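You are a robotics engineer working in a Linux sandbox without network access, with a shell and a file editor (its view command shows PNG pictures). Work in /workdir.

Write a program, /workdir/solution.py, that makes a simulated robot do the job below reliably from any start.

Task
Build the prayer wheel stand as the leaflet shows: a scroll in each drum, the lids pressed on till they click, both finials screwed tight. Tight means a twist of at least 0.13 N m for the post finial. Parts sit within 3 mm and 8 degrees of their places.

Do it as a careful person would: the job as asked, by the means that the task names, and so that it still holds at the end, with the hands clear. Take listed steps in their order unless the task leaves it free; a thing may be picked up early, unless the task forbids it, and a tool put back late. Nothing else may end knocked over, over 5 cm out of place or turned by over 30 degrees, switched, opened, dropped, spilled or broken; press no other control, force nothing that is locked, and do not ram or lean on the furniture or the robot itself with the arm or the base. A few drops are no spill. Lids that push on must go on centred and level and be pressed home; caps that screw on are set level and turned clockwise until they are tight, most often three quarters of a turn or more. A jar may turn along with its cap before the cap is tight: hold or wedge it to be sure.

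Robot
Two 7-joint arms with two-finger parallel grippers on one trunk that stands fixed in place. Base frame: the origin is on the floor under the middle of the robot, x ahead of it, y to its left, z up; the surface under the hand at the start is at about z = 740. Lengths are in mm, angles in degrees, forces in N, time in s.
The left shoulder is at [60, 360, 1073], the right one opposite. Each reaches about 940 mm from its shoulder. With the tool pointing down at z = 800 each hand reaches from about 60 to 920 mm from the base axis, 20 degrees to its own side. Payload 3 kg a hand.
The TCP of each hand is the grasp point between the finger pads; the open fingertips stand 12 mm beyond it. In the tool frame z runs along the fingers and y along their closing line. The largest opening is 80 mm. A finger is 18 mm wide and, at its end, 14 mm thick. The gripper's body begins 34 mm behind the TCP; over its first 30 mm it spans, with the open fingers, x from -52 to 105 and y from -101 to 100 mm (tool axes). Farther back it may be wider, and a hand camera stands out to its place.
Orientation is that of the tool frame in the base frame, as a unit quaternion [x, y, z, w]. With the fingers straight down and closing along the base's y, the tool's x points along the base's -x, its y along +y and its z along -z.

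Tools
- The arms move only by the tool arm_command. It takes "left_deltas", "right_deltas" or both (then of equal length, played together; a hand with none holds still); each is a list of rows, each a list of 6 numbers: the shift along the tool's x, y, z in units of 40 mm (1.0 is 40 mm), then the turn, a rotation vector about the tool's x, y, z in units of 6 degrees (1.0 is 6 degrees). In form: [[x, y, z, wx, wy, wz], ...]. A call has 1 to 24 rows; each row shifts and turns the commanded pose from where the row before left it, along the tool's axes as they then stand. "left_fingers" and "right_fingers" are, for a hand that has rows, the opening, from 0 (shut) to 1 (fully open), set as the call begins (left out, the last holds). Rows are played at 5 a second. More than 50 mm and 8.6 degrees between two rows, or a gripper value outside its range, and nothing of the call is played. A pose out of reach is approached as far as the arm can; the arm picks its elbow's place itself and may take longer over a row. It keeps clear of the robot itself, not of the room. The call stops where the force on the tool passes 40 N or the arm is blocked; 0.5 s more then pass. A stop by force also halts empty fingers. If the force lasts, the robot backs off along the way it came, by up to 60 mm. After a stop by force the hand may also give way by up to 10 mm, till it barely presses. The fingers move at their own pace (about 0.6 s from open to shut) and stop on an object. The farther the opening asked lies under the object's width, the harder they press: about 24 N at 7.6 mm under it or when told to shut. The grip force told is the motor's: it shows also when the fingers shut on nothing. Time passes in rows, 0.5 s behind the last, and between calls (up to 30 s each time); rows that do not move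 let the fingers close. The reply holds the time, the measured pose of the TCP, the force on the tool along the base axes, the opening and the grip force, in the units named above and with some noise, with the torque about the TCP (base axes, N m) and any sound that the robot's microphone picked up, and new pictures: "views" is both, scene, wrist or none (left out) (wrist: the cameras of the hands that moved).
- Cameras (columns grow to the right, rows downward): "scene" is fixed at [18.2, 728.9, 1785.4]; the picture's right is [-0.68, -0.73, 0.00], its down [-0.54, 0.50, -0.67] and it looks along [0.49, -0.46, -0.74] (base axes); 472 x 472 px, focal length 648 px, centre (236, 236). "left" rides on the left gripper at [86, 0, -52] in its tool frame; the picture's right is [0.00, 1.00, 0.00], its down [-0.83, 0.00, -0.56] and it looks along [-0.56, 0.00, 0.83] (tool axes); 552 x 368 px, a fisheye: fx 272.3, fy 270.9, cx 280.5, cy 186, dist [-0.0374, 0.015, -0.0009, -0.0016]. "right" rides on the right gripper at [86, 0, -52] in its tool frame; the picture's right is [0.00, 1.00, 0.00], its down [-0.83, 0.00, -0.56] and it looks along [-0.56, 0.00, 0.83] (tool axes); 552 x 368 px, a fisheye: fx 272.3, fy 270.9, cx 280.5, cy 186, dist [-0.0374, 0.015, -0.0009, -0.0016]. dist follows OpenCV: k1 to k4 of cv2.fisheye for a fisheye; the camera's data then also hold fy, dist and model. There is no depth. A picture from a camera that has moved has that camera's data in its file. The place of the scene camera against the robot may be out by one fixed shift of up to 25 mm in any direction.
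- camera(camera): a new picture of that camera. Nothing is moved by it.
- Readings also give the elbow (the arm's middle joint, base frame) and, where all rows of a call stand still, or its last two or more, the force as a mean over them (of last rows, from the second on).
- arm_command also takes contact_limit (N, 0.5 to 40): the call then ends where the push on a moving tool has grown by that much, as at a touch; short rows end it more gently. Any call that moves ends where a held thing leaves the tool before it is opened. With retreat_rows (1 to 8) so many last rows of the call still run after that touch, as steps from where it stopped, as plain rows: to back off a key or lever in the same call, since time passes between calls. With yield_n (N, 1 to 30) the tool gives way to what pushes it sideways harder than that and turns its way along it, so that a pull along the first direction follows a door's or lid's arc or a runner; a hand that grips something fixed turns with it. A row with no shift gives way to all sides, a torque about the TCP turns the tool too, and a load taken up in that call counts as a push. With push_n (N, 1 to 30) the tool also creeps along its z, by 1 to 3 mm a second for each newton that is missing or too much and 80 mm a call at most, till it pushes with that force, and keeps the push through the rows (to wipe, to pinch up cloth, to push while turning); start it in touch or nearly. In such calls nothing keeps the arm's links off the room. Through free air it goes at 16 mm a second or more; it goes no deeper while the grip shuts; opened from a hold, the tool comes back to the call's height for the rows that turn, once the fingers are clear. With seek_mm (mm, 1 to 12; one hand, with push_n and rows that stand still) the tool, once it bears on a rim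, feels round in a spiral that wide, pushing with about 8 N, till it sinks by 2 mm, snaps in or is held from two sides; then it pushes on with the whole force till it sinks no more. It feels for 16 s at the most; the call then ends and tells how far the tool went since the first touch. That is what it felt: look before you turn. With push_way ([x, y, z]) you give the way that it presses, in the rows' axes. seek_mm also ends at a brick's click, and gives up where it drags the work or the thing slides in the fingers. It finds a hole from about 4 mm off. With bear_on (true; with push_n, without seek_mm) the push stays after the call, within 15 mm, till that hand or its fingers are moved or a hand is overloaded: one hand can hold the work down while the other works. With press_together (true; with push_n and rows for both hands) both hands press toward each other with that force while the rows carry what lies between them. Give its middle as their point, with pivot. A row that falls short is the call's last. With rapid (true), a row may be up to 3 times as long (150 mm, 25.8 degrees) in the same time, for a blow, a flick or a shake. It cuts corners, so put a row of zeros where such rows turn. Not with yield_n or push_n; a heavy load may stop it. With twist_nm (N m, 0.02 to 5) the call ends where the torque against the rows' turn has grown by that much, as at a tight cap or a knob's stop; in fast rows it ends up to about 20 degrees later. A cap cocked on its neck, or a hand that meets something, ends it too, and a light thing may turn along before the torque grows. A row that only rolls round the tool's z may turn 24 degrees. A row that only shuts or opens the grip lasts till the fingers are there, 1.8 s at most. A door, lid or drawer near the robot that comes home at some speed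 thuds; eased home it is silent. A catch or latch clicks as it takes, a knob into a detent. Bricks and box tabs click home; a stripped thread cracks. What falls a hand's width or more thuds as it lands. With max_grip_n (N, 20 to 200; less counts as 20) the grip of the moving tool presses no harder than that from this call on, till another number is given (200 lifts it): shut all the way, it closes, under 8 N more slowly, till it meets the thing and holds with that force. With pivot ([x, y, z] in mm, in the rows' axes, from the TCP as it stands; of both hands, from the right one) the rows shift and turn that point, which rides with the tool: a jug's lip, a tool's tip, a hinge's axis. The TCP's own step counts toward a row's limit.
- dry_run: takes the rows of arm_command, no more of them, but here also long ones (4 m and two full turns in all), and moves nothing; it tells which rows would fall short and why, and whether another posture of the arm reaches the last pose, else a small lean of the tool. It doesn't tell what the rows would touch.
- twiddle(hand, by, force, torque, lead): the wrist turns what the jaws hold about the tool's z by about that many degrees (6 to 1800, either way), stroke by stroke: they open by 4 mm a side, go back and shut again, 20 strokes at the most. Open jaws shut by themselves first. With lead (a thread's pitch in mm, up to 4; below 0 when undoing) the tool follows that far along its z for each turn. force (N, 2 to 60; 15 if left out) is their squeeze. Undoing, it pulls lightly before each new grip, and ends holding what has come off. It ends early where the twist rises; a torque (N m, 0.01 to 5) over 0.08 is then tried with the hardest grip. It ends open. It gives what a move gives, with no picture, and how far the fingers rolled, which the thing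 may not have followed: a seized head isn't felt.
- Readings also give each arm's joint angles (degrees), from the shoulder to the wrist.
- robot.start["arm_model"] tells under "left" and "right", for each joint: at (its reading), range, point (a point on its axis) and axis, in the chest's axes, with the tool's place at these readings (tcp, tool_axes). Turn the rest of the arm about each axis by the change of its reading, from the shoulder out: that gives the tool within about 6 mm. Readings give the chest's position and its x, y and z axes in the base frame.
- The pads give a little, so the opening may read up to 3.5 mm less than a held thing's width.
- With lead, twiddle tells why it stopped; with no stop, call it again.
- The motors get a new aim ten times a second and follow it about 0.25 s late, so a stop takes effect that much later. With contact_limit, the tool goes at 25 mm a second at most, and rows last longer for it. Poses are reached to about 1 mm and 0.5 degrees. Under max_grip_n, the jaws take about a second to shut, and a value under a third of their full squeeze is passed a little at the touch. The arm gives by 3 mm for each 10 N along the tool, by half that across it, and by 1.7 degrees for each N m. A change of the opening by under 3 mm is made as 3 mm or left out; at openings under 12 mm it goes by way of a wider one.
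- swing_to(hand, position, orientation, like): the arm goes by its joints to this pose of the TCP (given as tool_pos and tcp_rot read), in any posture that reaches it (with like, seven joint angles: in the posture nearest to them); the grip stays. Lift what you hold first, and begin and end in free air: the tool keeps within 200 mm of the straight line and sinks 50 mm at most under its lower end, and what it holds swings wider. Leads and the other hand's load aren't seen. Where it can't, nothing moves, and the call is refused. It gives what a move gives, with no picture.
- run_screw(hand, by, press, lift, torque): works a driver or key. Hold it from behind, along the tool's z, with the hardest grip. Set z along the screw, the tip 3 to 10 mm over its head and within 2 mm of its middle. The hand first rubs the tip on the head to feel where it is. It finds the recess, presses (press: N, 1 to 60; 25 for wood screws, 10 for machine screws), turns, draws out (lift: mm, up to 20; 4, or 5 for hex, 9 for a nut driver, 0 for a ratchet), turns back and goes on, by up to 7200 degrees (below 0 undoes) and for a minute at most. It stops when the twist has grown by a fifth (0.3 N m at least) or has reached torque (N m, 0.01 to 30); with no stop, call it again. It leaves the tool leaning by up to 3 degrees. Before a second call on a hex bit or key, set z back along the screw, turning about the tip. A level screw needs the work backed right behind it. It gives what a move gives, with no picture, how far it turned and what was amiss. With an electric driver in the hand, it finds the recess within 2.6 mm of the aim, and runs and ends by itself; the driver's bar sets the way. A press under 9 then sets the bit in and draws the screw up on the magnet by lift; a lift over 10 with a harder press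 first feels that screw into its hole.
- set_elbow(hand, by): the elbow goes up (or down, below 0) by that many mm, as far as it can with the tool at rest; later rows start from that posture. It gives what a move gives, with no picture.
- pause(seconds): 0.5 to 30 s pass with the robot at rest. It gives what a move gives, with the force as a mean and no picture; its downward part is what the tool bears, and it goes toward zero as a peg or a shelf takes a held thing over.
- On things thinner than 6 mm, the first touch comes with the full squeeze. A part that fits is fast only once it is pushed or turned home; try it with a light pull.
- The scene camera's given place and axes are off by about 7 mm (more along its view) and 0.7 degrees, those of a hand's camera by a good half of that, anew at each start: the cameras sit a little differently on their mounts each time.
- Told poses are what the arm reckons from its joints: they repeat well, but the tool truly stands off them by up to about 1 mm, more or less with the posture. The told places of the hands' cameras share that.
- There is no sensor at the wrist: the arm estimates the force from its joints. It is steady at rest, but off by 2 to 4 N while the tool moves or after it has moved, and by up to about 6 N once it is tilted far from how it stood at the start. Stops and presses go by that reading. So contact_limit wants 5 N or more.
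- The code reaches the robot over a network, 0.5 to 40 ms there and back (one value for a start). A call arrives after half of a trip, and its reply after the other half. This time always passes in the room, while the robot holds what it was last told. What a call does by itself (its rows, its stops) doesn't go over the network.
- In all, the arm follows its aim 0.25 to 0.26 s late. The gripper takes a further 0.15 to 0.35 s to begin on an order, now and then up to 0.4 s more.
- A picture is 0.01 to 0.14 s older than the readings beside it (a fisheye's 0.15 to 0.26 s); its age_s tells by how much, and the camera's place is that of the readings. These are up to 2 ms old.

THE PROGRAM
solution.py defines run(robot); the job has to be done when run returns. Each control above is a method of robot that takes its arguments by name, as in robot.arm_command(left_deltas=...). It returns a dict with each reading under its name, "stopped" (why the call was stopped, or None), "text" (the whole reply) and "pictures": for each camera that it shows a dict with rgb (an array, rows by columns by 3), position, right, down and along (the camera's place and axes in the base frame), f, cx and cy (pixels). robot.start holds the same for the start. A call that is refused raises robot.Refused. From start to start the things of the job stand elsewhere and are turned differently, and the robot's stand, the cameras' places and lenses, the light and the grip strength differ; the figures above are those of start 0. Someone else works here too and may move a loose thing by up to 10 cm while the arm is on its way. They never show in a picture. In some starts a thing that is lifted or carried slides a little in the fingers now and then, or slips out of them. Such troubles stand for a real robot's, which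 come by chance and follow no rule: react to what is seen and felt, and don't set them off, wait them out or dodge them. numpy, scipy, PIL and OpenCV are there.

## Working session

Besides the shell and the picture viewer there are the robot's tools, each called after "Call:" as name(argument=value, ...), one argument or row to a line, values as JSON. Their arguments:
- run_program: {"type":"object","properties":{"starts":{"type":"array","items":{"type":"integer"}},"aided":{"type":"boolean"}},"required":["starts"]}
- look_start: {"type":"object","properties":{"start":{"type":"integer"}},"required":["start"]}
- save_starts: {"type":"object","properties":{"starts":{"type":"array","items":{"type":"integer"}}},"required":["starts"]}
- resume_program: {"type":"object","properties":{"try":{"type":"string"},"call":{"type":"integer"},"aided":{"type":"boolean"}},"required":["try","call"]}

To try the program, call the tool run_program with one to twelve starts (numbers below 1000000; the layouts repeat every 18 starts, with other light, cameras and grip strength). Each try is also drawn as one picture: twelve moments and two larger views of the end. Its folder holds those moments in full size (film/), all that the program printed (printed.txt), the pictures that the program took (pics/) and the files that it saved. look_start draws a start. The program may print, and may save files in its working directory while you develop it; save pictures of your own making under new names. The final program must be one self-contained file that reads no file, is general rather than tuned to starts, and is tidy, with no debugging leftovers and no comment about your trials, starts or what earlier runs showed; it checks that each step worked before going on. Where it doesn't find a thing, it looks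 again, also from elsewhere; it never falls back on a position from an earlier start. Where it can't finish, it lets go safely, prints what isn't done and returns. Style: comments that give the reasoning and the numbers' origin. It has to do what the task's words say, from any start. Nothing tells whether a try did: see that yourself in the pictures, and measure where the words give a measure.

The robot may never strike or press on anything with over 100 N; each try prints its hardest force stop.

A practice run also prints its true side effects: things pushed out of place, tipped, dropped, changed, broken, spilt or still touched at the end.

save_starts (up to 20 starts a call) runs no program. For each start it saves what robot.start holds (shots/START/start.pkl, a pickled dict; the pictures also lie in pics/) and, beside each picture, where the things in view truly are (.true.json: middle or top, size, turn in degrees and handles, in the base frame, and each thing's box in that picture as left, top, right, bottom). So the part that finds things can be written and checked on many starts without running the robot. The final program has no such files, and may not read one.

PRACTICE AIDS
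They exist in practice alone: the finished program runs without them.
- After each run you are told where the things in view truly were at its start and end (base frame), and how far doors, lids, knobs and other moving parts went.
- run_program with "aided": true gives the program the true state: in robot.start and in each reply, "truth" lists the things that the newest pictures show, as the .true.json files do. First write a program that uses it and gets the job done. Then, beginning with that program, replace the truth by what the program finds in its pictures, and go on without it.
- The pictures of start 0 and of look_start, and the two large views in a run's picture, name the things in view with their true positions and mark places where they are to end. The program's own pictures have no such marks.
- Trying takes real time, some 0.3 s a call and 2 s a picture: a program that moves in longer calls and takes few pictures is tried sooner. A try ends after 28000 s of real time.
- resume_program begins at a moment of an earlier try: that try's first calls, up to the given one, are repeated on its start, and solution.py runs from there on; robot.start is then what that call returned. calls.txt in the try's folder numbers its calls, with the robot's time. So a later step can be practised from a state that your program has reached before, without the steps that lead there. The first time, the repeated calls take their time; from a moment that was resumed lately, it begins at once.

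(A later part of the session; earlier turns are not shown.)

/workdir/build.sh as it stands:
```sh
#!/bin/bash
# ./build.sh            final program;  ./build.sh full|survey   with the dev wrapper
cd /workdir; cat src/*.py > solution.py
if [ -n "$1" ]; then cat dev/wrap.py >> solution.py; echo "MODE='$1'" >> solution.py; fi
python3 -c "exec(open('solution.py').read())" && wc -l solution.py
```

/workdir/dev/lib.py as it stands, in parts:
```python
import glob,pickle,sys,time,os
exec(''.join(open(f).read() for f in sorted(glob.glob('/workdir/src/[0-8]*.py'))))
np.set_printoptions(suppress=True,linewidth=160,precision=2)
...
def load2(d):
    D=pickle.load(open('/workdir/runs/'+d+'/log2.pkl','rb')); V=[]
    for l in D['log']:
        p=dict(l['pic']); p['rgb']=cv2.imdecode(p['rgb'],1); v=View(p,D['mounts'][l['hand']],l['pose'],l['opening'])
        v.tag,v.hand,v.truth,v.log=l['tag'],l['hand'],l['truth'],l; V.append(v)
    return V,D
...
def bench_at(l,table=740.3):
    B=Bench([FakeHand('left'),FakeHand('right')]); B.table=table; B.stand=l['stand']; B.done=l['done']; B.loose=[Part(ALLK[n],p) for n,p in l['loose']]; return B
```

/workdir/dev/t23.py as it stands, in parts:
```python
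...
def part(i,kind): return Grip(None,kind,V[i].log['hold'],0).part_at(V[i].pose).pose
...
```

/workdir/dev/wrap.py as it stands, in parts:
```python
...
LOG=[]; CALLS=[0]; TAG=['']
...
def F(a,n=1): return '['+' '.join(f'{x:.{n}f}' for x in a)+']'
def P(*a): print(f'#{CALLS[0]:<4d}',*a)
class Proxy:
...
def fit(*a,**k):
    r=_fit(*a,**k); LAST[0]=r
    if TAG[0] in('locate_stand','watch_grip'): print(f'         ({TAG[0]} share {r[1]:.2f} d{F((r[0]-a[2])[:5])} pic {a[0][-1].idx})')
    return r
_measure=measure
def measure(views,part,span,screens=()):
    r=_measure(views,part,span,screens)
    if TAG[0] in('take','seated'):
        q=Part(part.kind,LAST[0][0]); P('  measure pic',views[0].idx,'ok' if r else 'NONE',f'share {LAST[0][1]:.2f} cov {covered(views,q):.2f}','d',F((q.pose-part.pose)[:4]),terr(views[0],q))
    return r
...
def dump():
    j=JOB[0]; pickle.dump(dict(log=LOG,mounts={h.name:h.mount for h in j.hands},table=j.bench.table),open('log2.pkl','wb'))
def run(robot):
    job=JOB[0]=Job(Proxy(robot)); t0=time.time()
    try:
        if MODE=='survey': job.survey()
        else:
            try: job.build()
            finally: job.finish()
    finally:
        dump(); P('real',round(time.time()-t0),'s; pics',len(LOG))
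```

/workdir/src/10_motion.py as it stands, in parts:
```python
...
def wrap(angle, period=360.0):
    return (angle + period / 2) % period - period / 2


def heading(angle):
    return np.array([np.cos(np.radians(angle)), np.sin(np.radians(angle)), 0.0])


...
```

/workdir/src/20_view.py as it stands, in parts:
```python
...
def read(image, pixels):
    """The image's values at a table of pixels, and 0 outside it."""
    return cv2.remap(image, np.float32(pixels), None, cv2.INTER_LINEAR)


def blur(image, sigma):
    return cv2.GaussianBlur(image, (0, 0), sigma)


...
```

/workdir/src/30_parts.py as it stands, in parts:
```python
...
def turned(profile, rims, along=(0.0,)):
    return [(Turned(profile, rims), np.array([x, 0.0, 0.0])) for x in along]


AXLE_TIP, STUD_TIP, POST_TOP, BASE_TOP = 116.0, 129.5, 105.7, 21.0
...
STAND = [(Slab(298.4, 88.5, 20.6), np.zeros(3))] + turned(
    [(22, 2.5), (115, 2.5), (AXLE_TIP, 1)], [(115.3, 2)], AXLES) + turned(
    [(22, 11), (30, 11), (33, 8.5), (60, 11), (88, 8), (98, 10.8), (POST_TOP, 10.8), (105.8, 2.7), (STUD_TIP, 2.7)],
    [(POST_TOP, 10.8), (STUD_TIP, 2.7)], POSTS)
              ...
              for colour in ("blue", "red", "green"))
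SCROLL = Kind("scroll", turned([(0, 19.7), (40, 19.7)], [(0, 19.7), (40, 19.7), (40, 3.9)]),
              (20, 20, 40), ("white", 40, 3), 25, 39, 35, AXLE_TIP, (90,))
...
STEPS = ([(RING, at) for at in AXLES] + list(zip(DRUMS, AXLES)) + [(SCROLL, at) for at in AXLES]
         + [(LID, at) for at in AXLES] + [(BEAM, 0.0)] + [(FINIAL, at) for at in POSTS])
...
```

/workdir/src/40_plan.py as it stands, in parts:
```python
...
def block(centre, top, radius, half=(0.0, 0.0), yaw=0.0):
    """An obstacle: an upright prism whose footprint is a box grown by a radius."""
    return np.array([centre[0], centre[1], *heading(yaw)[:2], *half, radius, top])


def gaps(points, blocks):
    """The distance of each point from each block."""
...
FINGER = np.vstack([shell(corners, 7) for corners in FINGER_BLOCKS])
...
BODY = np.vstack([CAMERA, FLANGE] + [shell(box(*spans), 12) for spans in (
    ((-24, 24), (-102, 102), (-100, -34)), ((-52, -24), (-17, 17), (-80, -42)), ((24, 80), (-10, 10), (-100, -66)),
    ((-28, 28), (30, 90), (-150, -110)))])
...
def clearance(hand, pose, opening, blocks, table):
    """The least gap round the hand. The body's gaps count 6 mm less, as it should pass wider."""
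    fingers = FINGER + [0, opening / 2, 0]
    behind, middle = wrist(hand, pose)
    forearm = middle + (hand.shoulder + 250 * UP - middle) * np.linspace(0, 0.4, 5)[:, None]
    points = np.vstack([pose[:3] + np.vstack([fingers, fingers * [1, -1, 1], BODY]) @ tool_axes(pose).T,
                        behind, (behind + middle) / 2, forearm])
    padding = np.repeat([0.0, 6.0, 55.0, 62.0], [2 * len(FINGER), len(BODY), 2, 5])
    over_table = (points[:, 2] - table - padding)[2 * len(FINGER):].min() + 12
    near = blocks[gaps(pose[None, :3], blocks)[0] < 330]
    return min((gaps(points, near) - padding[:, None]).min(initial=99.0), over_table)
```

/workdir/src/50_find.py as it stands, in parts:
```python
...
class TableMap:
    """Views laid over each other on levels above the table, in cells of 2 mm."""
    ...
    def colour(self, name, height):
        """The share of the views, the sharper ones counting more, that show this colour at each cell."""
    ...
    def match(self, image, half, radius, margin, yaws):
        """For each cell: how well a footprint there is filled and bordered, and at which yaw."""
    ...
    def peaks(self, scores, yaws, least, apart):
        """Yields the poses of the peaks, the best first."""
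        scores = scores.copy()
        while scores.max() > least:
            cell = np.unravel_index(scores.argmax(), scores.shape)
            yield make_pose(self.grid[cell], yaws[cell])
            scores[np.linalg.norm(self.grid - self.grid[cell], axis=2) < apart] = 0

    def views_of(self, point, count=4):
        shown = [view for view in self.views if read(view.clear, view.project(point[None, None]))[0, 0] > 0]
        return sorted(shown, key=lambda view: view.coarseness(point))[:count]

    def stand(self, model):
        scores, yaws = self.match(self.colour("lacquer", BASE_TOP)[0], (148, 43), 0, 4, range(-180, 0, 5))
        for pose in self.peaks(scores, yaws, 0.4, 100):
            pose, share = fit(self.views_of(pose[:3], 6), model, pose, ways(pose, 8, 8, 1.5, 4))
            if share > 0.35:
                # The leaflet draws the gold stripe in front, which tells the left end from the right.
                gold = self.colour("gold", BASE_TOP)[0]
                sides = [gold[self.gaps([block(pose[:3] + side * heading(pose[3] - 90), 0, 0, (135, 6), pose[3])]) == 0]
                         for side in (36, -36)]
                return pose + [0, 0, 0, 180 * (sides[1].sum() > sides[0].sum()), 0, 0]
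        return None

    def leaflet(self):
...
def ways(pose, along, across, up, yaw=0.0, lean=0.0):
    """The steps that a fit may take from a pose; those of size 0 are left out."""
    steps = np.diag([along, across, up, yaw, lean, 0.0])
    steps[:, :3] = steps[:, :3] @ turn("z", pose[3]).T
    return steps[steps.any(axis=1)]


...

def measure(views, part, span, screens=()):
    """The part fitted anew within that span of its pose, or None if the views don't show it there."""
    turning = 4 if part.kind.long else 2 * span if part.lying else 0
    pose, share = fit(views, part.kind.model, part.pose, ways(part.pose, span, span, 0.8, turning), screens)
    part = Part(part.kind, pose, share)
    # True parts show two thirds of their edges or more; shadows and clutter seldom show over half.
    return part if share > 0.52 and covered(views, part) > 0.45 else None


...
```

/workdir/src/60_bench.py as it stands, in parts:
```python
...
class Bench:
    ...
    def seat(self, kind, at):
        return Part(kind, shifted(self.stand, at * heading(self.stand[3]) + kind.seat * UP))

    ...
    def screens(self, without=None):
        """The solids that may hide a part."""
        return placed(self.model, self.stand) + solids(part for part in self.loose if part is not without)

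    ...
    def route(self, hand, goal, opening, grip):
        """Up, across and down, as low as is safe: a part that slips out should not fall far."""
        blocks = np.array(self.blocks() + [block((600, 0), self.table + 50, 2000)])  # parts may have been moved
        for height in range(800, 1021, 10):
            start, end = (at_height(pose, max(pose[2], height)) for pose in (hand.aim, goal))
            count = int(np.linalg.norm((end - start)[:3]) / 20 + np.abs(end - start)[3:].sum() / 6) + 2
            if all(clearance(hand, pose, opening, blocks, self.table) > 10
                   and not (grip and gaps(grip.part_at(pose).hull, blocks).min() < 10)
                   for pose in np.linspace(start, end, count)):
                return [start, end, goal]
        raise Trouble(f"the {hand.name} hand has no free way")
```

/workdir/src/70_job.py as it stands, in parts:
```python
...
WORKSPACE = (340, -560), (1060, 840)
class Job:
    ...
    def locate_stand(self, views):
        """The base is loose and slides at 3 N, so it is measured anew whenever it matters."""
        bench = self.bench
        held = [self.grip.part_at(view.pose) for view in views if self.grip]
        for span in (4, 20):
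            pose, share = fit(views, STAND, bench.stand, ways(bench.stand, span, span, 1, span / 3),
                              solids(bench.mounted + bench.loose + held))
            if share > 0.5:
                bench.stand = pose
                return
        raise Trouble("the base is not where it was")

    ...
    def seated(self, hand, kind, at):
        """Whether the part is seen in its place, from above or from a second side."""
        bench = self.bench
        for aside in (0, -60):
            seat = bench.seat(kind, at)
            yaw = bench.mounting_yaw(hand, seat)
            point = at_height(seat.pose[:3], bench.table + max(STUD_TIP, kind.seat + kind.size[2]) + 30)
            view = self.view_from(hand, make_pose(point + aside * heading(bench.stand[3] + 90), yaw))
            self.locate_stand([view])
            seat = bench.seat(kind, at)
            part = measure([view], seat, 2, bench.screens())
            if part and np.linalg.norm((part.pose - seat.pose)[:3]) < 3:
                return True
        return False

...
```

```bash
cd /workdir && python3 - <<'E'
import re
def sub(f,a,b):
    s=open(f).read(); assert s.count(a)==1,(f,a,s.count(a)); open(f,'w').write(s.replace(a,b))
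sub('src/30_parts.py','turned([(0, 19.7), (40, 19.7)], [(0, 19.7), (40, 19.7), (40, 3.9)])','turned([(0, 19.6), (40, 19.6)], [(1.8, 19.7), (19.3, 19.7), (20.7, 19.7), (38.4, 19.7),\n                                                       (40, 19.7), (40, 3.9)])')
sub('src/40_plan.py','''    fingers = FINGER + [0, opening / 2, 0]
''','''    fingers = np.vstack([FINGER + [0, width / 2, 0] for width in np.atleast_1d(opening)])
''')
sub('src/40_plan.py','[2 * len(FINGER), len(BODY), 2, 5]','[2 * len(fingers), len(BODY), 2, 5]')
sub('src/40_plan.py','[2 * len(FINGER):]','[2 * len(fingers):]')
sub('src/60_bench.py','''            if all(clearance(hand, pose, opening, blocks, self.table) > 10
''','''            if all(clearance(hand, pose, (0, opening / 2, opening), blocks, self.table) > 10
''')
sub('src/60_bench.py','''        """Up, across and down, as low as is safe: a part that slips out should not fall far."""''','''        """Up, across and down, as low as is safe: a part that slips out should not fall far.

        The fingers may open or shut on the way, so nothing may pass between them either."""''')
sub('src/50_find.py','''        scores, yaws = self.match(self.colour("lacquer", BASE_TOP)[0], (148, 43), 0, 4, range(-180, 0, 5))
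        for pose in self.peaks(scores, yaws, 0.4, 100):
            pose, share = fit(self.views_of(pose[:3], 6), model, pose, ways(pose, 8, 8, 1.5, 4))
            if share > 0.35:
                # The leaflet draws the gold stripe in front, which tells the left end from the right.
                gold = self.colour("gold", BASE_TOP)[0]
                sides = [gold[self.gaps([block(pose[:3] + side * heading(pose[3] - 90), 0, 0, (135, 6), pose[3])]) == 0]
                         for side in (36, -36)]
                return pose + [0, 0, 0, 180 * (sides[1].sum() > sides[0].sum()), 0, 0]
        return None
''','''        """The base is lacquered, but once parts hide that, it only shows as a gap in the wood."""
        image = (self.colour("lacquer", BASE_TOP)[0] + self.seen - self.colour("wood", BASE_TOP)[0]) / 2
        scores, yaws = self.match(image, (148, 43), 0, 4, range(-180, 0, 5))
        for pose in islice(self.peaks(scores * (blur(self.wood, 40) > 0.5), yaws, 0.3, 100), 5):
            pose, share = fit(self.views_of(pose[:3], 6), model, pose, ways(pose, 12, 12, 0, 4))
            if share > 0.45:
                # The leaflet draws the gold stripe in front, which tells the left end from the right.
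                gold = self.colour("gold", BASE_TOP)[0]
                sides = [gold[self.gaps([block(pose[:3] + side * heading(pose[3] - 90), 0, 0, (135, 6), pose[3])]) == 0]
                         for side in (36, -36)]
                return pose + [0, 0, 0, 180 * (sides[1].sum() > sides[0].sum()), 0, 0]
        return None
''')
sub('src/50_find.py','''def measure(views, part, span, screens=()):
    """The part fitted anew within that span of its pose, or None if the views don't show it there."""''','''def measure(views, part, span, screens=(), rise=0):
    """The part fitted anew within that span and rise of its pose, or None if the views don't show it there."""''')
sub('src/50_find.py','ways(part.pose, span, span, 0.8, turning)','ways(part.pose, span, span, rise, turning)')
sub('src/70_job.py','ways(bench.stand, span, span, 1, span / 3)','ways(bench.stand, span, span, 0, span / 3)')
sub('src/70_job.py','''            part = measure([view], seat, 2, bench.screens())
            if part and np.linalg.norm((part.pose - seat.pose)[:3]) < 3:''','''            part = measure([view], seat, 1, bench.screens(), rise=4)
            if part and np.linalg.norm((part.pose - seat.pose)[:3]) < 3:''')
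sub('dev/wrap.py','''def measure(views,part,span,screens=()):
    r=_measure(views,part,span,screens)''','''def measure(views,part,span,screens=(),rise=0):
    r=_measure(views,part,span,screens,rise)''')
E
cat > dev/t24.py <<'E'
exec(open('/workdir/dev/lib.py').read())
_fit=fit
def fit(*a,**k):
    r=_fit(*a,**k); print('    fit',r[0][:4],round(r[1],2)); return r
V,D=load2('021_start0')
S=[v for v in V if v.tag=='survey']
for k in (0,18,36):
    views=S[k:k+18]; B=bench_at(S[18].log); B.done=9*(k>0)
    print(TableMap(views,740.3,*WORKSPACE).stand(B.model))
for d in sorted(glob.glob('/workdir/runs/020_start*')):
    V,D=load2(os.path.basename(d)); print(d[-10:],TableMap(V[:18],D['table'],*WORKSPACE).stand(STAND),D['table'],[t['centre'] for v in V for t in v.truth if 'base' in t['name']][:1])
fit=_fit
V,D=load2('021_start0')
for v in V[:64]:
    if v.tag=='take' and v.log['hold'] is None:
        kind=STEPS[v.log['done']][0]; B=bench_at(v.log); p=min((q for q in B.loose if q.kind is kind),key=lambda q:np.linalg.norm(q.pose[:2]-v.pose[:2])); p.pose[2]=740.3
        q=measure([v],p,8,B.screens(p)); t=min((np.array(t['centre'])-q.middle for t in v.truth),key=np.linalg.norm); print(kind.name,round(q.share,2),t,(q.pose-p.pose)[:2])
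    if v.tag=='seated':
        B=bench_at(v.log); B.stand=np.array([700.2,150.2,740.3,-90,0,0]); p=B.seat(*STEPS[B.done]); q=measure([v],p,1,B.screens(),4); print('   seated',p.kind.name,q and (round(q.share,2),(q.pose-p.pose)[:3]))
E
sed -i 's#/workdir/src/\[0-8\]#/workdir/src/[0-8]#' dev/lib.py; python3 dev/t24.py
```

```text
    fit [699.73  78.46 740.3  -90.07] 0.46
[699.73  78.46 740.3  -90.07   0.     0.  ]
    fit [ 641.76 -562.65  740.3  -179.07] 0.17
    fit [597.08 201.8  740.3  -95.44] 0.18
    fit [ 744.73 -561.31  740.3  -179.06] 0.19
    fit [ 547.99 -561.72  740.3  -181.3 ] 0.13
    fit [688.7   34.09 740.3  -93.31] 0.38
None
    fit [ 639.39 -562.32  740.3  -179.86] 0.12
    fit [597.83 207.05 740.3  -92.74] 0.21
    fit [688.11  32.89 740.3  -93.48] 0.39
    fit [ 805.66 -557.24  740.3  -177.45] 0.15
None
    fit [651.93 317.69 740.64 -89.9 ] 0.35
    fit [650.35 177.98 740.64 -90.  ] 0.49
20_start12 [650.35 177.98 740.64 -90.     0.     0.  ] 740.637679218892 [[650.0, 250.0, 805.0]]
    fit [650.93 187.22 739.94 -90.29] 0.36
    fit [650.09 322.22 739.94 -89.89] 0.42
    fit [505.22 259.49 739.94 -94.09] 0.24
    fit [648.72 401.72 739.94 -88.44] 0.25
20_start15 None 739.9422514024732 [[650.0, 250.0, 805.0]]
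    fit [701.11 123.93 740.47 -90.07] 0.43
    fit [701.6   28.03 740.47 -89.86] 0.48
20_start17 [701.6   28.03 740.47 -89.86   0.     0.  ] 740.4689102589359 [[700.0, 100.0, 805.0]]
    fit [650.91 321.82 740.34 -90.16] 0.42
    fit [650.66 178.   740.34 -90.27] 0.46
020_start2 [650.66 178.   740.34 -90.27   0.     0.  ] 740.3429735798245 [[650.0, 250.0, 805.0]]
    fit [650.94 -17.16 740.18 -89.82] 0.37
    fit [650.03 122.1  740.18 -89.73] 0.49
020_start3 [650.03 122.1  740.18 -89.73   0.     0.  ] 740.1811121286569 [[650.0, 50.0, 805.0]]
    fit [650.84 262.17 740.27 -90.19] 0.38
    fit [649.85 177.98 740.27 -90.21] 0.45
020_start5 [649.85 177.98 740.27 -90.21   0.     0.  ] 740.2701043945096 [[650.0, 250.0, 805.0]]
    fit [650.14  78.17 740.44 -90.2 ] 0.44
    fit [651.52 230.39 740.44 -89.93] 0.38
    fit [542.38 180.52 740.44 -92.15] 0.35
    fit [ 677.37 -560.99  740.44 -178.17] 0.2
    fit [ 783.67 -556.99  740.44 -178.43] 0.22
020_start6 None 740.441844470001 [[650.0, 150.0, 805.0]]
    fit [651.2  286.97 740.32 -89.8 ] 0.33
    fit [651.27 159.55 740.32 -90.05] 0.29
    fit [532.23 241.32 740.32 -76.69] 0.22
    fit [652.74 393.15 740.32 -92.15] 0.34
020_start9 None 740.3212957963467 [[650.0, 250.0, 805.0]]
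ring 0.98 [-0.04 -0.97 -0.8 ] [1.13 0.72]
   seated ring (np.float64(0.94), array([-0.35,  1.36,  0.24]))
ring 0.97 [-0.11 -0.4  -0.8 ] [0.66 0.37]
   seated ring (np.float64(0.98), array([-0.27,  1.39,  1.61]))
ring 0.97 [ 0.92 -0.49 -0.8 ] [-0.07  0.11]
   seated ring (np.float64(0.92), array([-0.9 ,  1.31, -4.54]))
   seated ring (np.float64(1.0), array([-1.2 , -1.23,  0.49]))
blue drum 0.82 [ 0.42 -0.06 -0.3 ] [-0.3   0.02]
   seated blue drum (np.float64(0.84), array([ 0.59,  0.32, -0.83]))
red drum 0.8 [ 0.34 -0.63 -0.3 ] [ 0.29 -0.01]
   seated red drum (np.float64(0.78), array([ 0.09,  0.65, -1.01]))
green drum 0.81 [-0.27 -0.86 -0.3 ] [0.21 0.15]
   seated green drum (np.float64(0.75), array([-0.11,  0.26, -1.01]))
scroll 0.87 [ 0.33 -0.54 -0.3 ] [ 0.23 -0.2 ]
   seated scroll (np.float64(0.97), array([0.3 , 1.05, 0.16]))
scroll 0.87 [ 0.72 -0.82 -0.3 ] [0.13 0.44]
   seated scroll (np.float64(0.88), array([-1.29,  0.64,  0.01]))
scroll 0.87 [ 0.42 -1.07 -0.3 ] [-0.01 -0.09]
   seated scroll (np.float64(0.96), array([ 0.89,  1.43, -0.56]))
```

```bash
cd /workdir && cat > dev/ed.py <<'E'
def sub(f,a,b):
    s=open(f).read(); assert s.count(a)==1,(f,a,s.count(a)); open(f,'w').write(s.replace(a,b))
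def between(f,a,b,new):
    s=open(f).read(); assert s.count(a)==1,(f,a,s.count(a)); i=s.index(a); j=s.index(b,i) if b else len(s); open(f,'w').write(s[:i]+new+s[j:])
E
python3 - <<'E'
exec(open('/workdir/dev/ed.py').read())
between('src/50_find.py','        for pose in islice(self.peaks(scores * (blur','    def leaflet','''        fits = [fit(self.views_of(pose[:3], 6), model, pose, ways(pose, 12, 12, 0, 4))
                for pose in islice(self.peaks(scores, yaws, 0.3, 150), 6)]
        pose, share = max(fits, key=lambda result: result[1], default=(None, 0))
        if share < 0.5:  # a base taken one axle off shows just under half of its edges
            return None
        # The leaflet draws the gold stripe in front, which tells the left end from the right.
        gold = self.colour("gold", BASE_TOP)[0]
        sides = [gold[self.gaps([block(pose[:3] + side * heading(pose[3] - 90), 0, 0, (135, 6), pose[3])]) == 0]
                 for side in (36, -36)]
        return pose + [0, 0, 0, 180 * (sides[1].sum() > sides[0].sum()), 0, 0]

''')
E
sed -i '/^fit=_fit/,$d' dev/t24.py; python3 dev/t24.py | awk '/fit/{printf "%s ",$NF; next}{print}'
```

```text
0.86 0.16 0.35 0.35 0.18 [699.71 150.4  740.3  -90.03   0.     0.  ]
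0.17 0.77 0.18 0.3 [689.97  69.11 740.3  -93.36   0.     0.  ]
0.12 0.76 0.21 0.31 0.15 0.3 [689.94  69.29 740.3  -93.39   0.     0.  ]
0.81 0.32 0.26 20_start12 [650.11 249.8  740.64 -90.07   0.     0.  ] 740.637679218892 [[650.0, 250.0, 805.0]]
0.75 0.32 0.32 0.24 20_start15 [650.05 250.12 739.94 -90.03   0.     0.  ] 739.9422514024732 [[650.0, 250.0, 805.0]]
0.85 0.23 0.32 0.38 0.32 20_start17 [701.09  99.81 740.47 -89.96   0.     0.  ] 740.4689102589359 [[700.0, 100.0, 805.0]]
0.76 0.39 0.32 0.32 020_start2 [650.77 249.71 740.34 -90.01   0.     0.  ] 740.3429735798245 [[650.0, 250.0, 805.0]]
0.78 0.34 0.32 0.28 0.41 0.27 020_start3 [650.17  50.12 740.18 -89.95   0.     0.  ] 740.1811121286569 [[650.0, 50.0, 805.0]]
0.78 0.3 0.35 0.39 0.29 020_start5 [650.07 249.77 740.27 -90.03   0.     0.  ] 740.2701043945096 [[650.0, 250.0, 805.0]]
0.75 0.2 0.42 0.35 0.37 020_start6 [650.29 150.01 740.44 -90.06   0.     0.  ] 740.441844470001 [[650.0, 150.0, 805.0]]
0.74 0.32 0.29 020_start9 [650.19 249.33 740.32 -90.06   0.     0.  ] 740.3212957963467 [[650.0, 250.0, 805.0]]
```

```bash
cd /workdir && ls runs/021_start0 runs/021_start0/film | head -40; du -sh runs/021_start0; df -h /workdir | tail -1; head -3 runs/021_start0/calls.txt | cut -c1-200; python3 - <<'E'
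exec(open('/workdir/dev/ed.py').read())
sub('dev/wrap.py',"def P(*a): print(f'#{CALLS[0]:<4d}',*a)","""_print=print; TR=[]
def T(*a): TR.append(' '.join(map(str,a)))
def P(*a): T(f'#{CALLS[0]:<4d}',*a)
def print(*a):
    P('>>',*a)
    if not a[0].startswith('Mounted'): _print(f'#{CALLS[0]}',a[0][:150])""")
sub('dev/wrap.py',"print(f'         ({TAG[0]} share","T(f'         ({TAG[0]} share")
sub('dev/wrap.py',"dump(); P('real',round(time.time()-t0),'s; pics',len(LOG))","dump(); P('real',round(time.time()-t0),'s; pics',len(LOG)); open('trace.txt','w').write('\\n'.join(TR)+'\\n')")
E
./build.sh full
```

```text
runs/021_start0:
calls.txt
film
film.png
log2.pkl
pics
printed.txt
solution.py

runs/021_start0/film:
00_0s.png
01_23s.png
02_63s.png
03_95s.png
04_119s.png
05_152s.png
06_215s.png
07_265s.png
08_328s.png
09_405s.png
10_558s.png
11_647s.png
48M	runs/021_start0
/dev/vda        252G  2.0G   80G   3% /
1 2.8 s arm_command
2 4.3 s arm_command
3 5.2 s arm_command
1380 solution.py
```

Call:
run_program(
  starts=[0,1,2,4],
  aided=true,
)

```text
start 0: the program ran to its end; ended at 1052 s after 584 calls; force stops 0; side effects: none; picture: runs/022_start0/film.png
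truly, at the start (base frame, mm): shell bearing ring middle [627.0, -77.0, 744.0], turned 99.0 degrees; blue prayer drum middle [709.0, 390.0, 765.0], turned 55.0 degrees; mantra scroll middle [545.0, 516.0, 760.0], turned 3.0 degrees; shell bearing ring middle [710.0, -243.0, 744.0], turned 15.0 degrees; red prayer drum middle [598.0, 441.0, 765.0], turned 6.0 degrees; mantra scroll middle [511.0, 401.0, 760.0], turned -148.0 degrees; shell bearing ring middle [624.0, -29.0, 744.0], turned -44.0 degrees; green prayer drum middle [697.0, 509.0, 765.0], turned 130.0 degrees; mantra scroll middle [818.0, 416.0, 760.0], turned 158.0 degrees; top beam middle [597.0, 211.0, 747.0], turned -98.0 degrees; drum lid middle [802.0, 124.0, 753.0], turned 165.0 degrees; drum lid middle [635.0, -243.0, 753.0], turned 95.0 degrees; drum lid middle [625.0, -162.0, 753.0], turned 113.0 degrees; post finial middle [520.0, 211.0, 753.0], turned -18.0 degrees; post finial middle [703.0, -91.0, 753.0], turned 137.0 degrees; wheel stand base middle [700.0, 150.0, 805.0], turned -90.0 degrees
truly, at the end (base frame, mm): blue prayer drum middle [701.0, 222.0, 796.0], turned 0.0 degrees; red prayer drum middle [702.0, 151.0, 796.0], turned -59.0 degrees; green prayer drum middle [702.0, 78.0, 796.0], turned 64.0 degrees; top beam middle [700.0, 400.0, 747.0], turned 150.0 degrees; drum lid middle [702.0, 151.0, 829.0], turned -117.0 degrees; drum lid middle [702.0, 78.0, 829.0], turned 135.0 degrees; drum lid middle [701.0, 222.0, 829.0], turned 112.0 degrees; post finial middle [520.0, 211.0, 753.0], turned -18.0 degrees; post finial middle [703.0, -91.0, 753.0], turned 137.0 degrees
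#72 Trouble with the ring: the ring does not go over its pin.
#352 Trouble with the beam: the base is not where it was.
#412 Trouble with the beam: the base is not where it was.
#470 Trouble with the beam: the base is not where it was.
#522 Trouble with the beam: the left hand was stopped: stopped in row 4 (left hand): the held thing left the tool; the commanded pose is now the measured o
#577 Trouble with the beam: the base is not where it was.
#584 Not mounted: beam, finial, finial.

start 1: the program ran to its end; ended at 1807 s after 978 calls; force stops 0; side effects: none; picture: runs/022_start1/film.png
truly, at the start (base frame, mm): shell bearing ring middle [781.0, 358.0, 744.0], turned -9.0 degrees; blue prayer drum middle [551.0, 554.0, 765.0], turned 93.0 degrees; mantra scroll middle [837.0, 485.0, 760.0], turned 58.0 degrees; shell bearing ring middle [805.0, 135.0, 744.0], turned 143.0 degrees; red prayer drum middle [707.0, 620.0, 765.0], turned 154.0 degrees; mantra scroll middle [541.0, 462.0, 760.0], turned 25.0 degrees; shell bearing ring middle [752.0, -76.0, 744.0], turned -15.0 degrees; green prayer drum middle [702.0, 507.0, 765.0], turned 49.0 degrees; mantra scroll middle [881.0, 577.0, 760.0], turned 56.0 degrees; top beam middle [600.0, 223.0, 747.0], turned -88.0 degrees; drum lid middle [678.0, 11.0, 753.0], turned 10.0 degrees; drum lid middle [799.0, 17.0, 753.0], turned 171.0 degrees; drum lid middle [641.0, -168.0, 753.0], turned 64.0 degrees; post finial middle [548.0, -20.0, 753.0], turned 25.0 degrees; post finial middle [753.0, -186.0, 753.0], turned -80.0 degrees; wheel stand base middle [700.0, 250.0, 805.0], turned -90.0 degrees
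truly, at the end (base frame, mm): blue prayer drum middle [702.0, 321.0, 796.0], turned 18.0 degrees; red prayer drum middle [701.0, 250.0, 796.0], turned 85.0 degrees; green prayer drum middle [701.0, 177.0, 796.0], turned -15.0 degrees; top beam middle [820.0, 460.0, 747.0], turned 120.0 degrees; drum lid middle [702.0, 321.0, 829.0], turned -20.0 degrees; drum lid middle [701.0, 177.0, 829.0], turned -121.0 degrees; drum lid middle [701.0, 250.0, 829.0], turned 57.0 degrees; post finial middle [548.0, -20.0, 753.0], turned 25.0 degrees; post finial middle [753.0, -186.0, 753.0], turned -80.0 degrees
#90 Trouble with the ring: the ring is not seen in its place.
#295 Trouble with the ring: it does not get into the hand.
#382 Trouble with the ring: the ring is not seen in its place.
#427 Trouble with the ring: no ring can be taken.
#729 Trouble with the beam: the base is not where it was.
#789 Trouble with the beam: the base is not where it was.
#851 Trouble with the beam: the base is not where it was.
#908 Trouble with the beam: the base is not where it was.
#971 Trouble with the beam: the base is not where it was.
#978 Not mounted: beam, finial, finial.

start 2: the program ran to its end; ended at 644 s after 355 calls; force stops 0; side effects: none; picture: runs/022_start2/film.png
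truly, at the start (base frame, mm): shell bearing ring middle [574.0, 143.0, 744.0], turned -73.0 degrees; blue prayer drum middle [753.0, 536.0, 765.0], turned -167.0 degrees; mantra scroll middle [764.0, 334.0, 760.0], turned -162.0 degrees; shell bearing ring middle [666.0, 16.0, 744.0], turned 159.0 degrees; red prayer drum middle [641.0, 566.0, 765.0], turned 91.0 degrees; mantra scroll middle [455.0, 311.0, 760.0], turned -34.0 degrees; shell bearing ring middle [686.0, -129.0, 744.0], turned 96.0 degrees; green prayer drum middle [477.0, 493.0, 765.0], turned -57.0 degrees; mantra scroll middle [585.0, 440.0, 760.0], turned -85.0 degrees; top beam middle [520.0, 250.0, 747.0], turned -90.0 degrees; drum lid middle [489.0, 32.0, 753.0], turned -70.0 degrees; drum lid middle [599.0, 39.0, 753.0], turned -73.0 degrees; drum lid middle [797.0, -89.0, 753.0], turned 66.0 degrees; post finial middle [715.0, 6.0, 753.0], turned 77.0 degrees; post finial middle [566.0, -57.0, 753.0], turned 33.0 degrees; wheel stand base middle [650.0, 250.0, 805.0], turned -90.0 degrees
truly, at the end (base frame, mm): blue prayer drum middle [651.0, 322.0, 796.0], turned 128.0 degrees; mantra scroll middle [651.0, 249.0, 795.0], turned -112.0 degrees; red prayer drum middle [651.0, 250.0, 796.0], turned 21.0 degrees; mantra scroll middle [631.0, 499.0, 760.0], turned -20.0 degrees; green prayer drum middle [650.0, 178.0, 796.0], turned -127.0 degrees; mantra scroll middle [651.0, 321.0, 795.0], turned -145.0 degrees; top beam middle [520.0, 250.0, 747.0], turned -90.0 degrees; drum lid middle [489.0, 32.0, 753.0], turned -70.0 degrees; drum lid middle [599.0, 39.0, 753.0], turned -73.0 degrees; drum lid middle [797.0, -89.0, 753.0], turned 66.0 degrees; post finial middle [715.0, 6.0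, 753.0], turned 77.0 degrees; post finial middle [566.0, -57.0, 753.0], turned 33.0 degrees; wheel stand base middle [650.0, 250.0, 805.0], turned -90.0 degrees; leaflet middle [922.0, 318.0, 873.0], turned -96.0 degrees
#80 Trouble with the ring: the ring is not seen in its place.
#161 Trouble with the ring: the ring is not seen in its place.
#290 Trouble with the scroll: the base is not where it was.
#355 Trouble with the scroll: no scroll can be taken.
#355 Trouble with the scroll: the left hand has no free way.
#355 Trouble with the scroll: the left hand has no free way.
#355 Trouble with the scroll: the left hand has no free way.
#355 Trouble with the scroll: the left hand has no free way.
#355 While clearing the hands: the left hand has no free way.
#355 Not mounted: scroll, lid, lid, lid, beam, finial, finial.

start 4: the program ran to its end; ended at 1031 s after 576 calls; force stops 0; side effects: none; picture: runs/022_start4/film.png
truly, at the start (base frame, mm): shell bearing ring middle [831.0, 225.0, 744.0], turned 177.0 degrees; blue prayer drum middle [676.0, 499.0, 765.0], turned -171.0 degrees; mantra scroll middle [604.0, 605.0, 760.0], turned -132.0 degrees; shell bearing ring middle [840.0, -25.0, 744.0], turned 112.0 degrees; red prayer drum middle [799.0, 532.0, 765.0], turned -129.0 degrees; mantra scroll middle [761.0, 635.0, 760.0], turned 56.0 degrees; shell bearing ring middle [828.0, -126.0, 744.0], turned -93.0 degrees; green prayer drum middle [559.0, 373.0, 765.0], turned 96.0 degrees; mantra scroll middle [826.0, 434.0, 760.0], turned -177.0 degrees; top beam middle [634.0, 218.0, 747.0], turned -92.0 degrees; drum lid middle [550.0, 204.0, 753.0], turned -175.0 degrees; drum lid middle [699.0, -39.0, 753.0], turned -73.0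 degrees; drum lid middle [652.0, -151.0, 753.0], turned 124.0 degrees; post finial middle [557.0, 62.0, 753.0], turned -70.0 degrees; post finial middle [790.0, -187.0, 753.0], turned -33.0 degrees; wheel stand base middle [750.0, 200.0, 805.0], turned -90.0 degrees
truly, at the end (base frame, mm): blue prayer drum middle [752.0, 272.0, 796.0], turned 122.0 degrees; red prayer drum middle [752.0, 200.0, 796.0], turned 165.0 degrees; green prayer drum middle [752.0, 128.0, 796.0], turned 44.0 degrees; top beam middle [650.0, 431.0, 747.0], turned 90.0 degrees; drum lid middle [752.0, 272.0, 829.0], turned 157.0 degrees; drum lid middle [752.0, 128.0, 829.0], turned -93.0 degrees; drum lid middle [752.0, 200.0, 829.0], turned 113.0 degrees; post finial middle [557.0, 62.0, 753.0], turned -70.0 degrees; post finial middle [790.0, -187.0, 753.0], turned -33.0 degrees
#347 Trouble with the beam: the base is not where it was.
#404 Trouble with the beam: the base is not where it was.
#461 Trouble with the beam: the base is not where it was.
#516 Trouble with the beam: the base is not where it was.
#570 Trouble with the beam: the base is not where it was.
#576 Not mounted: beam, finial, finial.
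```

```bash
cd /workdir && cat > dev/tr.sh <<'E'
#!/bin/bash
# dev/tr.sh 022_start0 from to
awk -v a=$2 -v b=$3 '/^#/{n=substr($1,2)+0} n>=a&&n<=b' /workdir/runs/$1/trace.txt | sed -e "s/'stopped': 'stopped in row/'row/; s/the force on the tool changed by as much as was asked.*/touch/; s/  */ /g" | cut -c1-${4:-200}
E
chmod +x dev/tr.sh; dev/tr.sh 022_start0 57 130; echo; dev/tr.sh 022_start0 265 352
```

```text
#57 stand [700.08 150.66 740.20 -90.05] change [-0.0 0.1 0.0 -0.1] [[700.0, 150.0, 805.0]]
#57 measure pic 22 ok share 0.89 cov 0.77 d [-0.1 -0.0 -1.1 0.0] true-est [-0.1 -0.6 0.4]
#57 seated
#57 >> Mounted the ring.
#57 take ring [623.4 -29.3 740.2 0.0 0.0] left [-90 0] t 111
#60 measure pic 23 ok share 0.95 cov 1.00 d [0.7 0.7 0.0 0.0] true-est [-0.2 -0.4 -0.7]
#63 taken op 21.1 miss [0.0 -0.1 -0.5 0.2] j [36 50 -1 92 1 38 -56]
#64 hold [0.3 0.5 -13.3 0.0 -0.2 0.0] change [0.4 0.5 -0.3 0.0 0.0 0.0]
 (watch_grip share 0.95 d[-0.5 0.1 0.4 0.0 -0.6] pic 25)
#67 held true-est [-0.5 -0.4 -0.3] 
 (locate_stand share 0.78 d[-0.1 -0.1 0.0 0.1 0.0] pic 25)
#67 stand [699.99 150.52 740.20 -89.93] change [-0.1 -0.1 0.0 0.1] [[700.0, 150.0, 805.0]]
 (watch_grip share 0.95 d[-0.5 0.1 0.5 0.0 -0.6] pic 26)
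#70 held true-est [-0.6 -0.1 0.6] 
 (locate_stand share 0.76 d[0.1 -0.1 0.0 -0.1 0.0] pic 26)
#70 stand [700.08 150.44 740.20 -90.02] change [0.1 -0.1 0.0 -0.1] [[700.0, 150.0, 805.0]]
#72 arm_command {'contact_limit': 7} [700.4 150.5 836.3] F [0.1 -0.2 1.4] op 5.1 {'row 10 (left hand): the held thing left the tool; the commanded pose is now the measured one'}
#72 >> Trouble with the ring: the ring does not go over its pin.
#117 survey: table 740.2 stand [699.9 150.3 740.2 -90.0] leaf [903.2 216.3 1.0 0.1] missing ['ring'] mounts ['[4.75 -1.32 -0.69 0.04 -0.22 -0.23]', '[4.64 -0.18 1.17 -0.29 -0.16 0.15]']
 (locate_stand share 0.81 d[0.3 -0.1 0.0 -0.0 0.0] pic 45)
#119 stand [700.22 150.18 740.20 -90.02] change [0.3 -0.1 0.0 -0.0] [[700.0, 150.0, 805.0]]
#119 measure pic 45 ok share 0.95 cov 0.90 d [-0.2 0.6 -0.5 0.0] true-est [-0.0 -0.8 -0.2]
#119 seated
#119 >> Mounted the ring.
#119 take ring [708.8 -243.0 740.2 0.0 0.0] right [50 0] t 176
#123 measure pic 46 ok share 1.00 cov 1.00 d [0.2 -0.1 0.0 0.0] true-est [1.0 0.0 -0.7]
#126 taken op 20.7 miss [0.3 -0.6 -0.0 -0.1] j [15 47 -5 99 7 34 -44]
#127 hold [0.3 0.5 -13.5 0.0 -0.2 0.1] change [0.1 0.5 0.0 0.0 0.0 0.0]
 (watch_grip share 0.94 d[-0.1 -0.2 -0.0 0.0 -0.9] pic 48)
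#130 held true-est [0.9 0.1 -0.4] 
 (locate_stand share 0.63 d[-0.3 -0.2 0.0 -0.1 0.0] pic 48)
#130 stand [699.96 150.00 740.20 -90.14] change [-0.3 -0.2 0.0 -0.1] [[700.0, 150.0, 805.0]]
 (watch_grip share 0.95 d[0.0 -0.1 0.2 0.0 -0.6] pic 49)

#265 held true-est [-0.7 -0.1 0.5] 
 (locate_stand share 0.59 d[-0.2 0.3 0.0 0.3 0.0] pic 84)
#265 stand [700.53 150.51 740.20 -89.79] change [-0.2 0.3 0.0 0.3] [[700.0, 150.0, 805.0]]
 (watch_grip share 0.86 d[-0.1 0.8 0.0 0.0 -1.7] pic 85)
#268 held true-est [-0.3 0.2 0.8] 
 (locate_stand share 0.62 d[-0.1 -0.0 0.0 -0.2 0.0] pic 85)
#268 stand [700.44 150.48 740.20 -89.99] change [-0.1 -0.0 0.0 -0.2] [[700.0, 150.0, 805.0]]
#270 threaded: off seat [0.1 -0.2 0.4 -0.2] F [1.5, 1.2, 0.8]
#271 arm_command {'push_n': 12} [701.1 221.7 844.2] F [0.0 0.9 12.0] op 17.2 {}
#272 arm_command {'push_n': 18} [701.5 221.5 843.0] F [-2.6 1.0 17.1] op 17.2 {'heard': 'snap'}
 (locate_stand share 0.75 d[-0.1 -0.2 0.0 -0.1 0.0] pic 86)
#277 stand [700.38 150.25 740.20 -90.06] change [-0.1 -0.2 0.0 -0.1] [[700.0, 150.0, 805.0]]
#277 measure pic 86 ok share 0.73 cov 0.92 d [0.4 1.0 0.0 0.0] true-est [0.2 -0.2 0.3]
#277 seated
#277 >> Mounted the lid.
#277 take lid [800.9 124.5 740.2 0.0 0.0] left [-165 0] t 475
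#280 measure pic 87 ok share 0.79 cov 0.88 d [1.0 0.3 0.0 0.0] true-est [0.1 -0.8 0.3]
#283 taken op 17.2 miss [0.3 -0.3 -0.3 -0.1] j [14 68 7 55 -8 57 -144]
#284 hold [0.5 0.2 -26.7 0.0 -0.0 -0.1] change [0.3 0.2 0.0 0.0 0.0 0.0]
 (watch_grip share 0.90 d[-0.0 1.1 -0.2 0.0 -2.4] pic 89)
#287 held true-est [-0.5 -0.4 -0.5] 
 (locate_stand share 0.63 d[-0.1 0.4 0.0 0.1 0.0] pic 89)
#287 stand [700.25 150.62 740.20 -89.96] change [-0.1 0.4 0.0 0.1] [[700.0, 150.0, 805.0]]
 (watch_grip share 0.90 d[0.1 0.9 -0.5 0.0 -2.0] pic 90)
#290 held true-est [-0.6 -0.2 0.4] 
 (locate_stand share 0.64 d[0.2 -0.2 0.0 -0.1 0.0] pic 90)
#290 stand [700.44 150.38 740.20 -90.03] change [0.2 -0.2 0.0 -0.1] [[700.0, 150.0, 805.0]]
#292 threaded: off seat [0.7 -0.1 1.2 -0.1] F [0.9, -0.5, 4.1]
#293 arm_command {'push_n': 12} [701.6 150.2 843.9] F [-1.5 1.0 12.6] op 17.2 {}
#294 arm_command {'push_n': 18} [701.9 150.2 842.4] F [-4.2 0.3 17.2] op 17.2 {'heard': 'snap'}
 (locate_stand share 0.71 d[0.4 -0.4 0.0 -0.1 0.0] pic 91)
#299 stand [700.82 149.98 740.20 -90.10] change [0.4 -0.4 0.0 -0.1] [[700.0, 150.0, 805.0]]
#299 measure pic 91 ok share 0.70 cov 0.92 d [0.4 0.5 0.1 0.0] true-est [-0.2 -0.5 0.2]
#299 seated
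#299 >> Mounted the lid.
#299 take lid [634.0 -243.0 740.2 0.0 0.0] right [50 0] t 268
#304 measure pic 92 ok share 0.81 cov 0.98 d [0.1 -0.3 0.0 0.0] true-est [0.9 0.3 0.3]
#307 taken op 18.3 miss [0.2 1.1 -0.3 -0.2] j [17 36 -5 117 7 27 -43]
#308 hold [-0.1 0.4 -27.3 0.0 -0.1 0.0] change [0.9 0.4 -0.6 0.0 0.0 0.0]
 (watch_grip share 0.84 d[-0.1 -1.2 0.4 0.0 -2.4] pic 94)
#311 held true-est [0.4 0.3 0.5] 
 (locate_stand share 0.60 d[-0.6 -0.2 0.0 0.0 0.0] pic 94)
#311 stand [700.26 149.82 740.20 -90.06] change [-0.6 -0.2 0.0 0.0] [[700.0, 150.0, 805.0]]
 (watch_grip share 0.82 d[-0.1 -1.1 0.3 0.0 -2.4] pic 95)
#314 held true-est [1.1 -0.3 0.8] 
 (locate_stand share 0.59 d[-0.2 0.0 0.0 0.0 0.0] pic 95)
#314 stand [700.11 149.82 740.20 -90.02] change [-0.2 0.0 0.0 0.0] [[700.0, 150.0, 805.0]]
#316 threaded: off seat [0.1 0.6 0.3 180.1] F [0.1, 0.5, 4.6]
#317 arm_command {'push_n': 12} [701.4 78.8 843.7] F [-0.5 0.3 11.7] op 18.3 {}
#318 arm_command {'push_n': 18} [701.5 78.8 843.4] F [-2.8 -1.4 16.8] op 18.3 {}
#319 arm_command {'push_n': 24} [701.6 79.2 842.5] F [-5.3 -3.1 23.5] op 18.3 {'heard': 'snap'}
 (locate_stand share 0.66 d[0.4 -0.1 0.0 -0.2 0.0] pic 96)
#324 stand [700.50 149.69 740.20 -90.18] change [0.4 -0.1 0.0 -0.2] [[701.0, 150.0, 805.0]]
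#324 measure pic 96 ok share 0.70 cov 0.84 d [0.6 0.1 -0.1 0.0] true-est [1.1 0.2 0.4]
#324 seated
#324 >> Mounted the lid.
#324 take beam [596.9 211.6 740.2 -98.4 0.0] left [82 -10] 136 t 512
#330 measure pic 97 ok share 1.00 cov 1.00 d [0.4 -0.2 0.0 -0.0] true-est [-0.3 -0.3 -0.2]
#333 taken op 32.0 miss [-0.3 0.2 0.6 -0.0] j [10 35 -8 120 31 29 56]
#339 set down [531.4 262.0 755.2 -120.2 -10.0 0.0] as [600.9 380.7 740.2 -120.3 -0.0]
#339 take beam [600.9 380.7 740.2 -120.3 -0.0] left [-120 0] t 580
#345 measure pic 98 ok share 0.99 cov 1.00 d [-0.1 -0.2 0.0 0.0] true-est [0.1 -0.4 -0.2]
#348 taken op 32.0 miss [0.0 0.2 0.2 0.1] j [-13 34 9 126 -14 21 -112]
#349 hold [0.3 0.3 -13.6 -0.0 0.0 0.0] change [0.1 0.3 0.1 -0.0 0.0 0.0]
 (watch_grip share 0.95 d[-0.0 -0.0 0.4 0.0 0.0] pic 100)
#352 held true-est [-0.3 -0.7 0.2] 
 (locate_stand share 0.48 d[-0.1 1.0 0.0 0.3 0.0] pic 100)
 (locate_stand share 0.49 d[-0.1 1.0 0.0 0.3 0.0] pic 100)
#352 >> Trouble with the beam: the base is not where it was.
```

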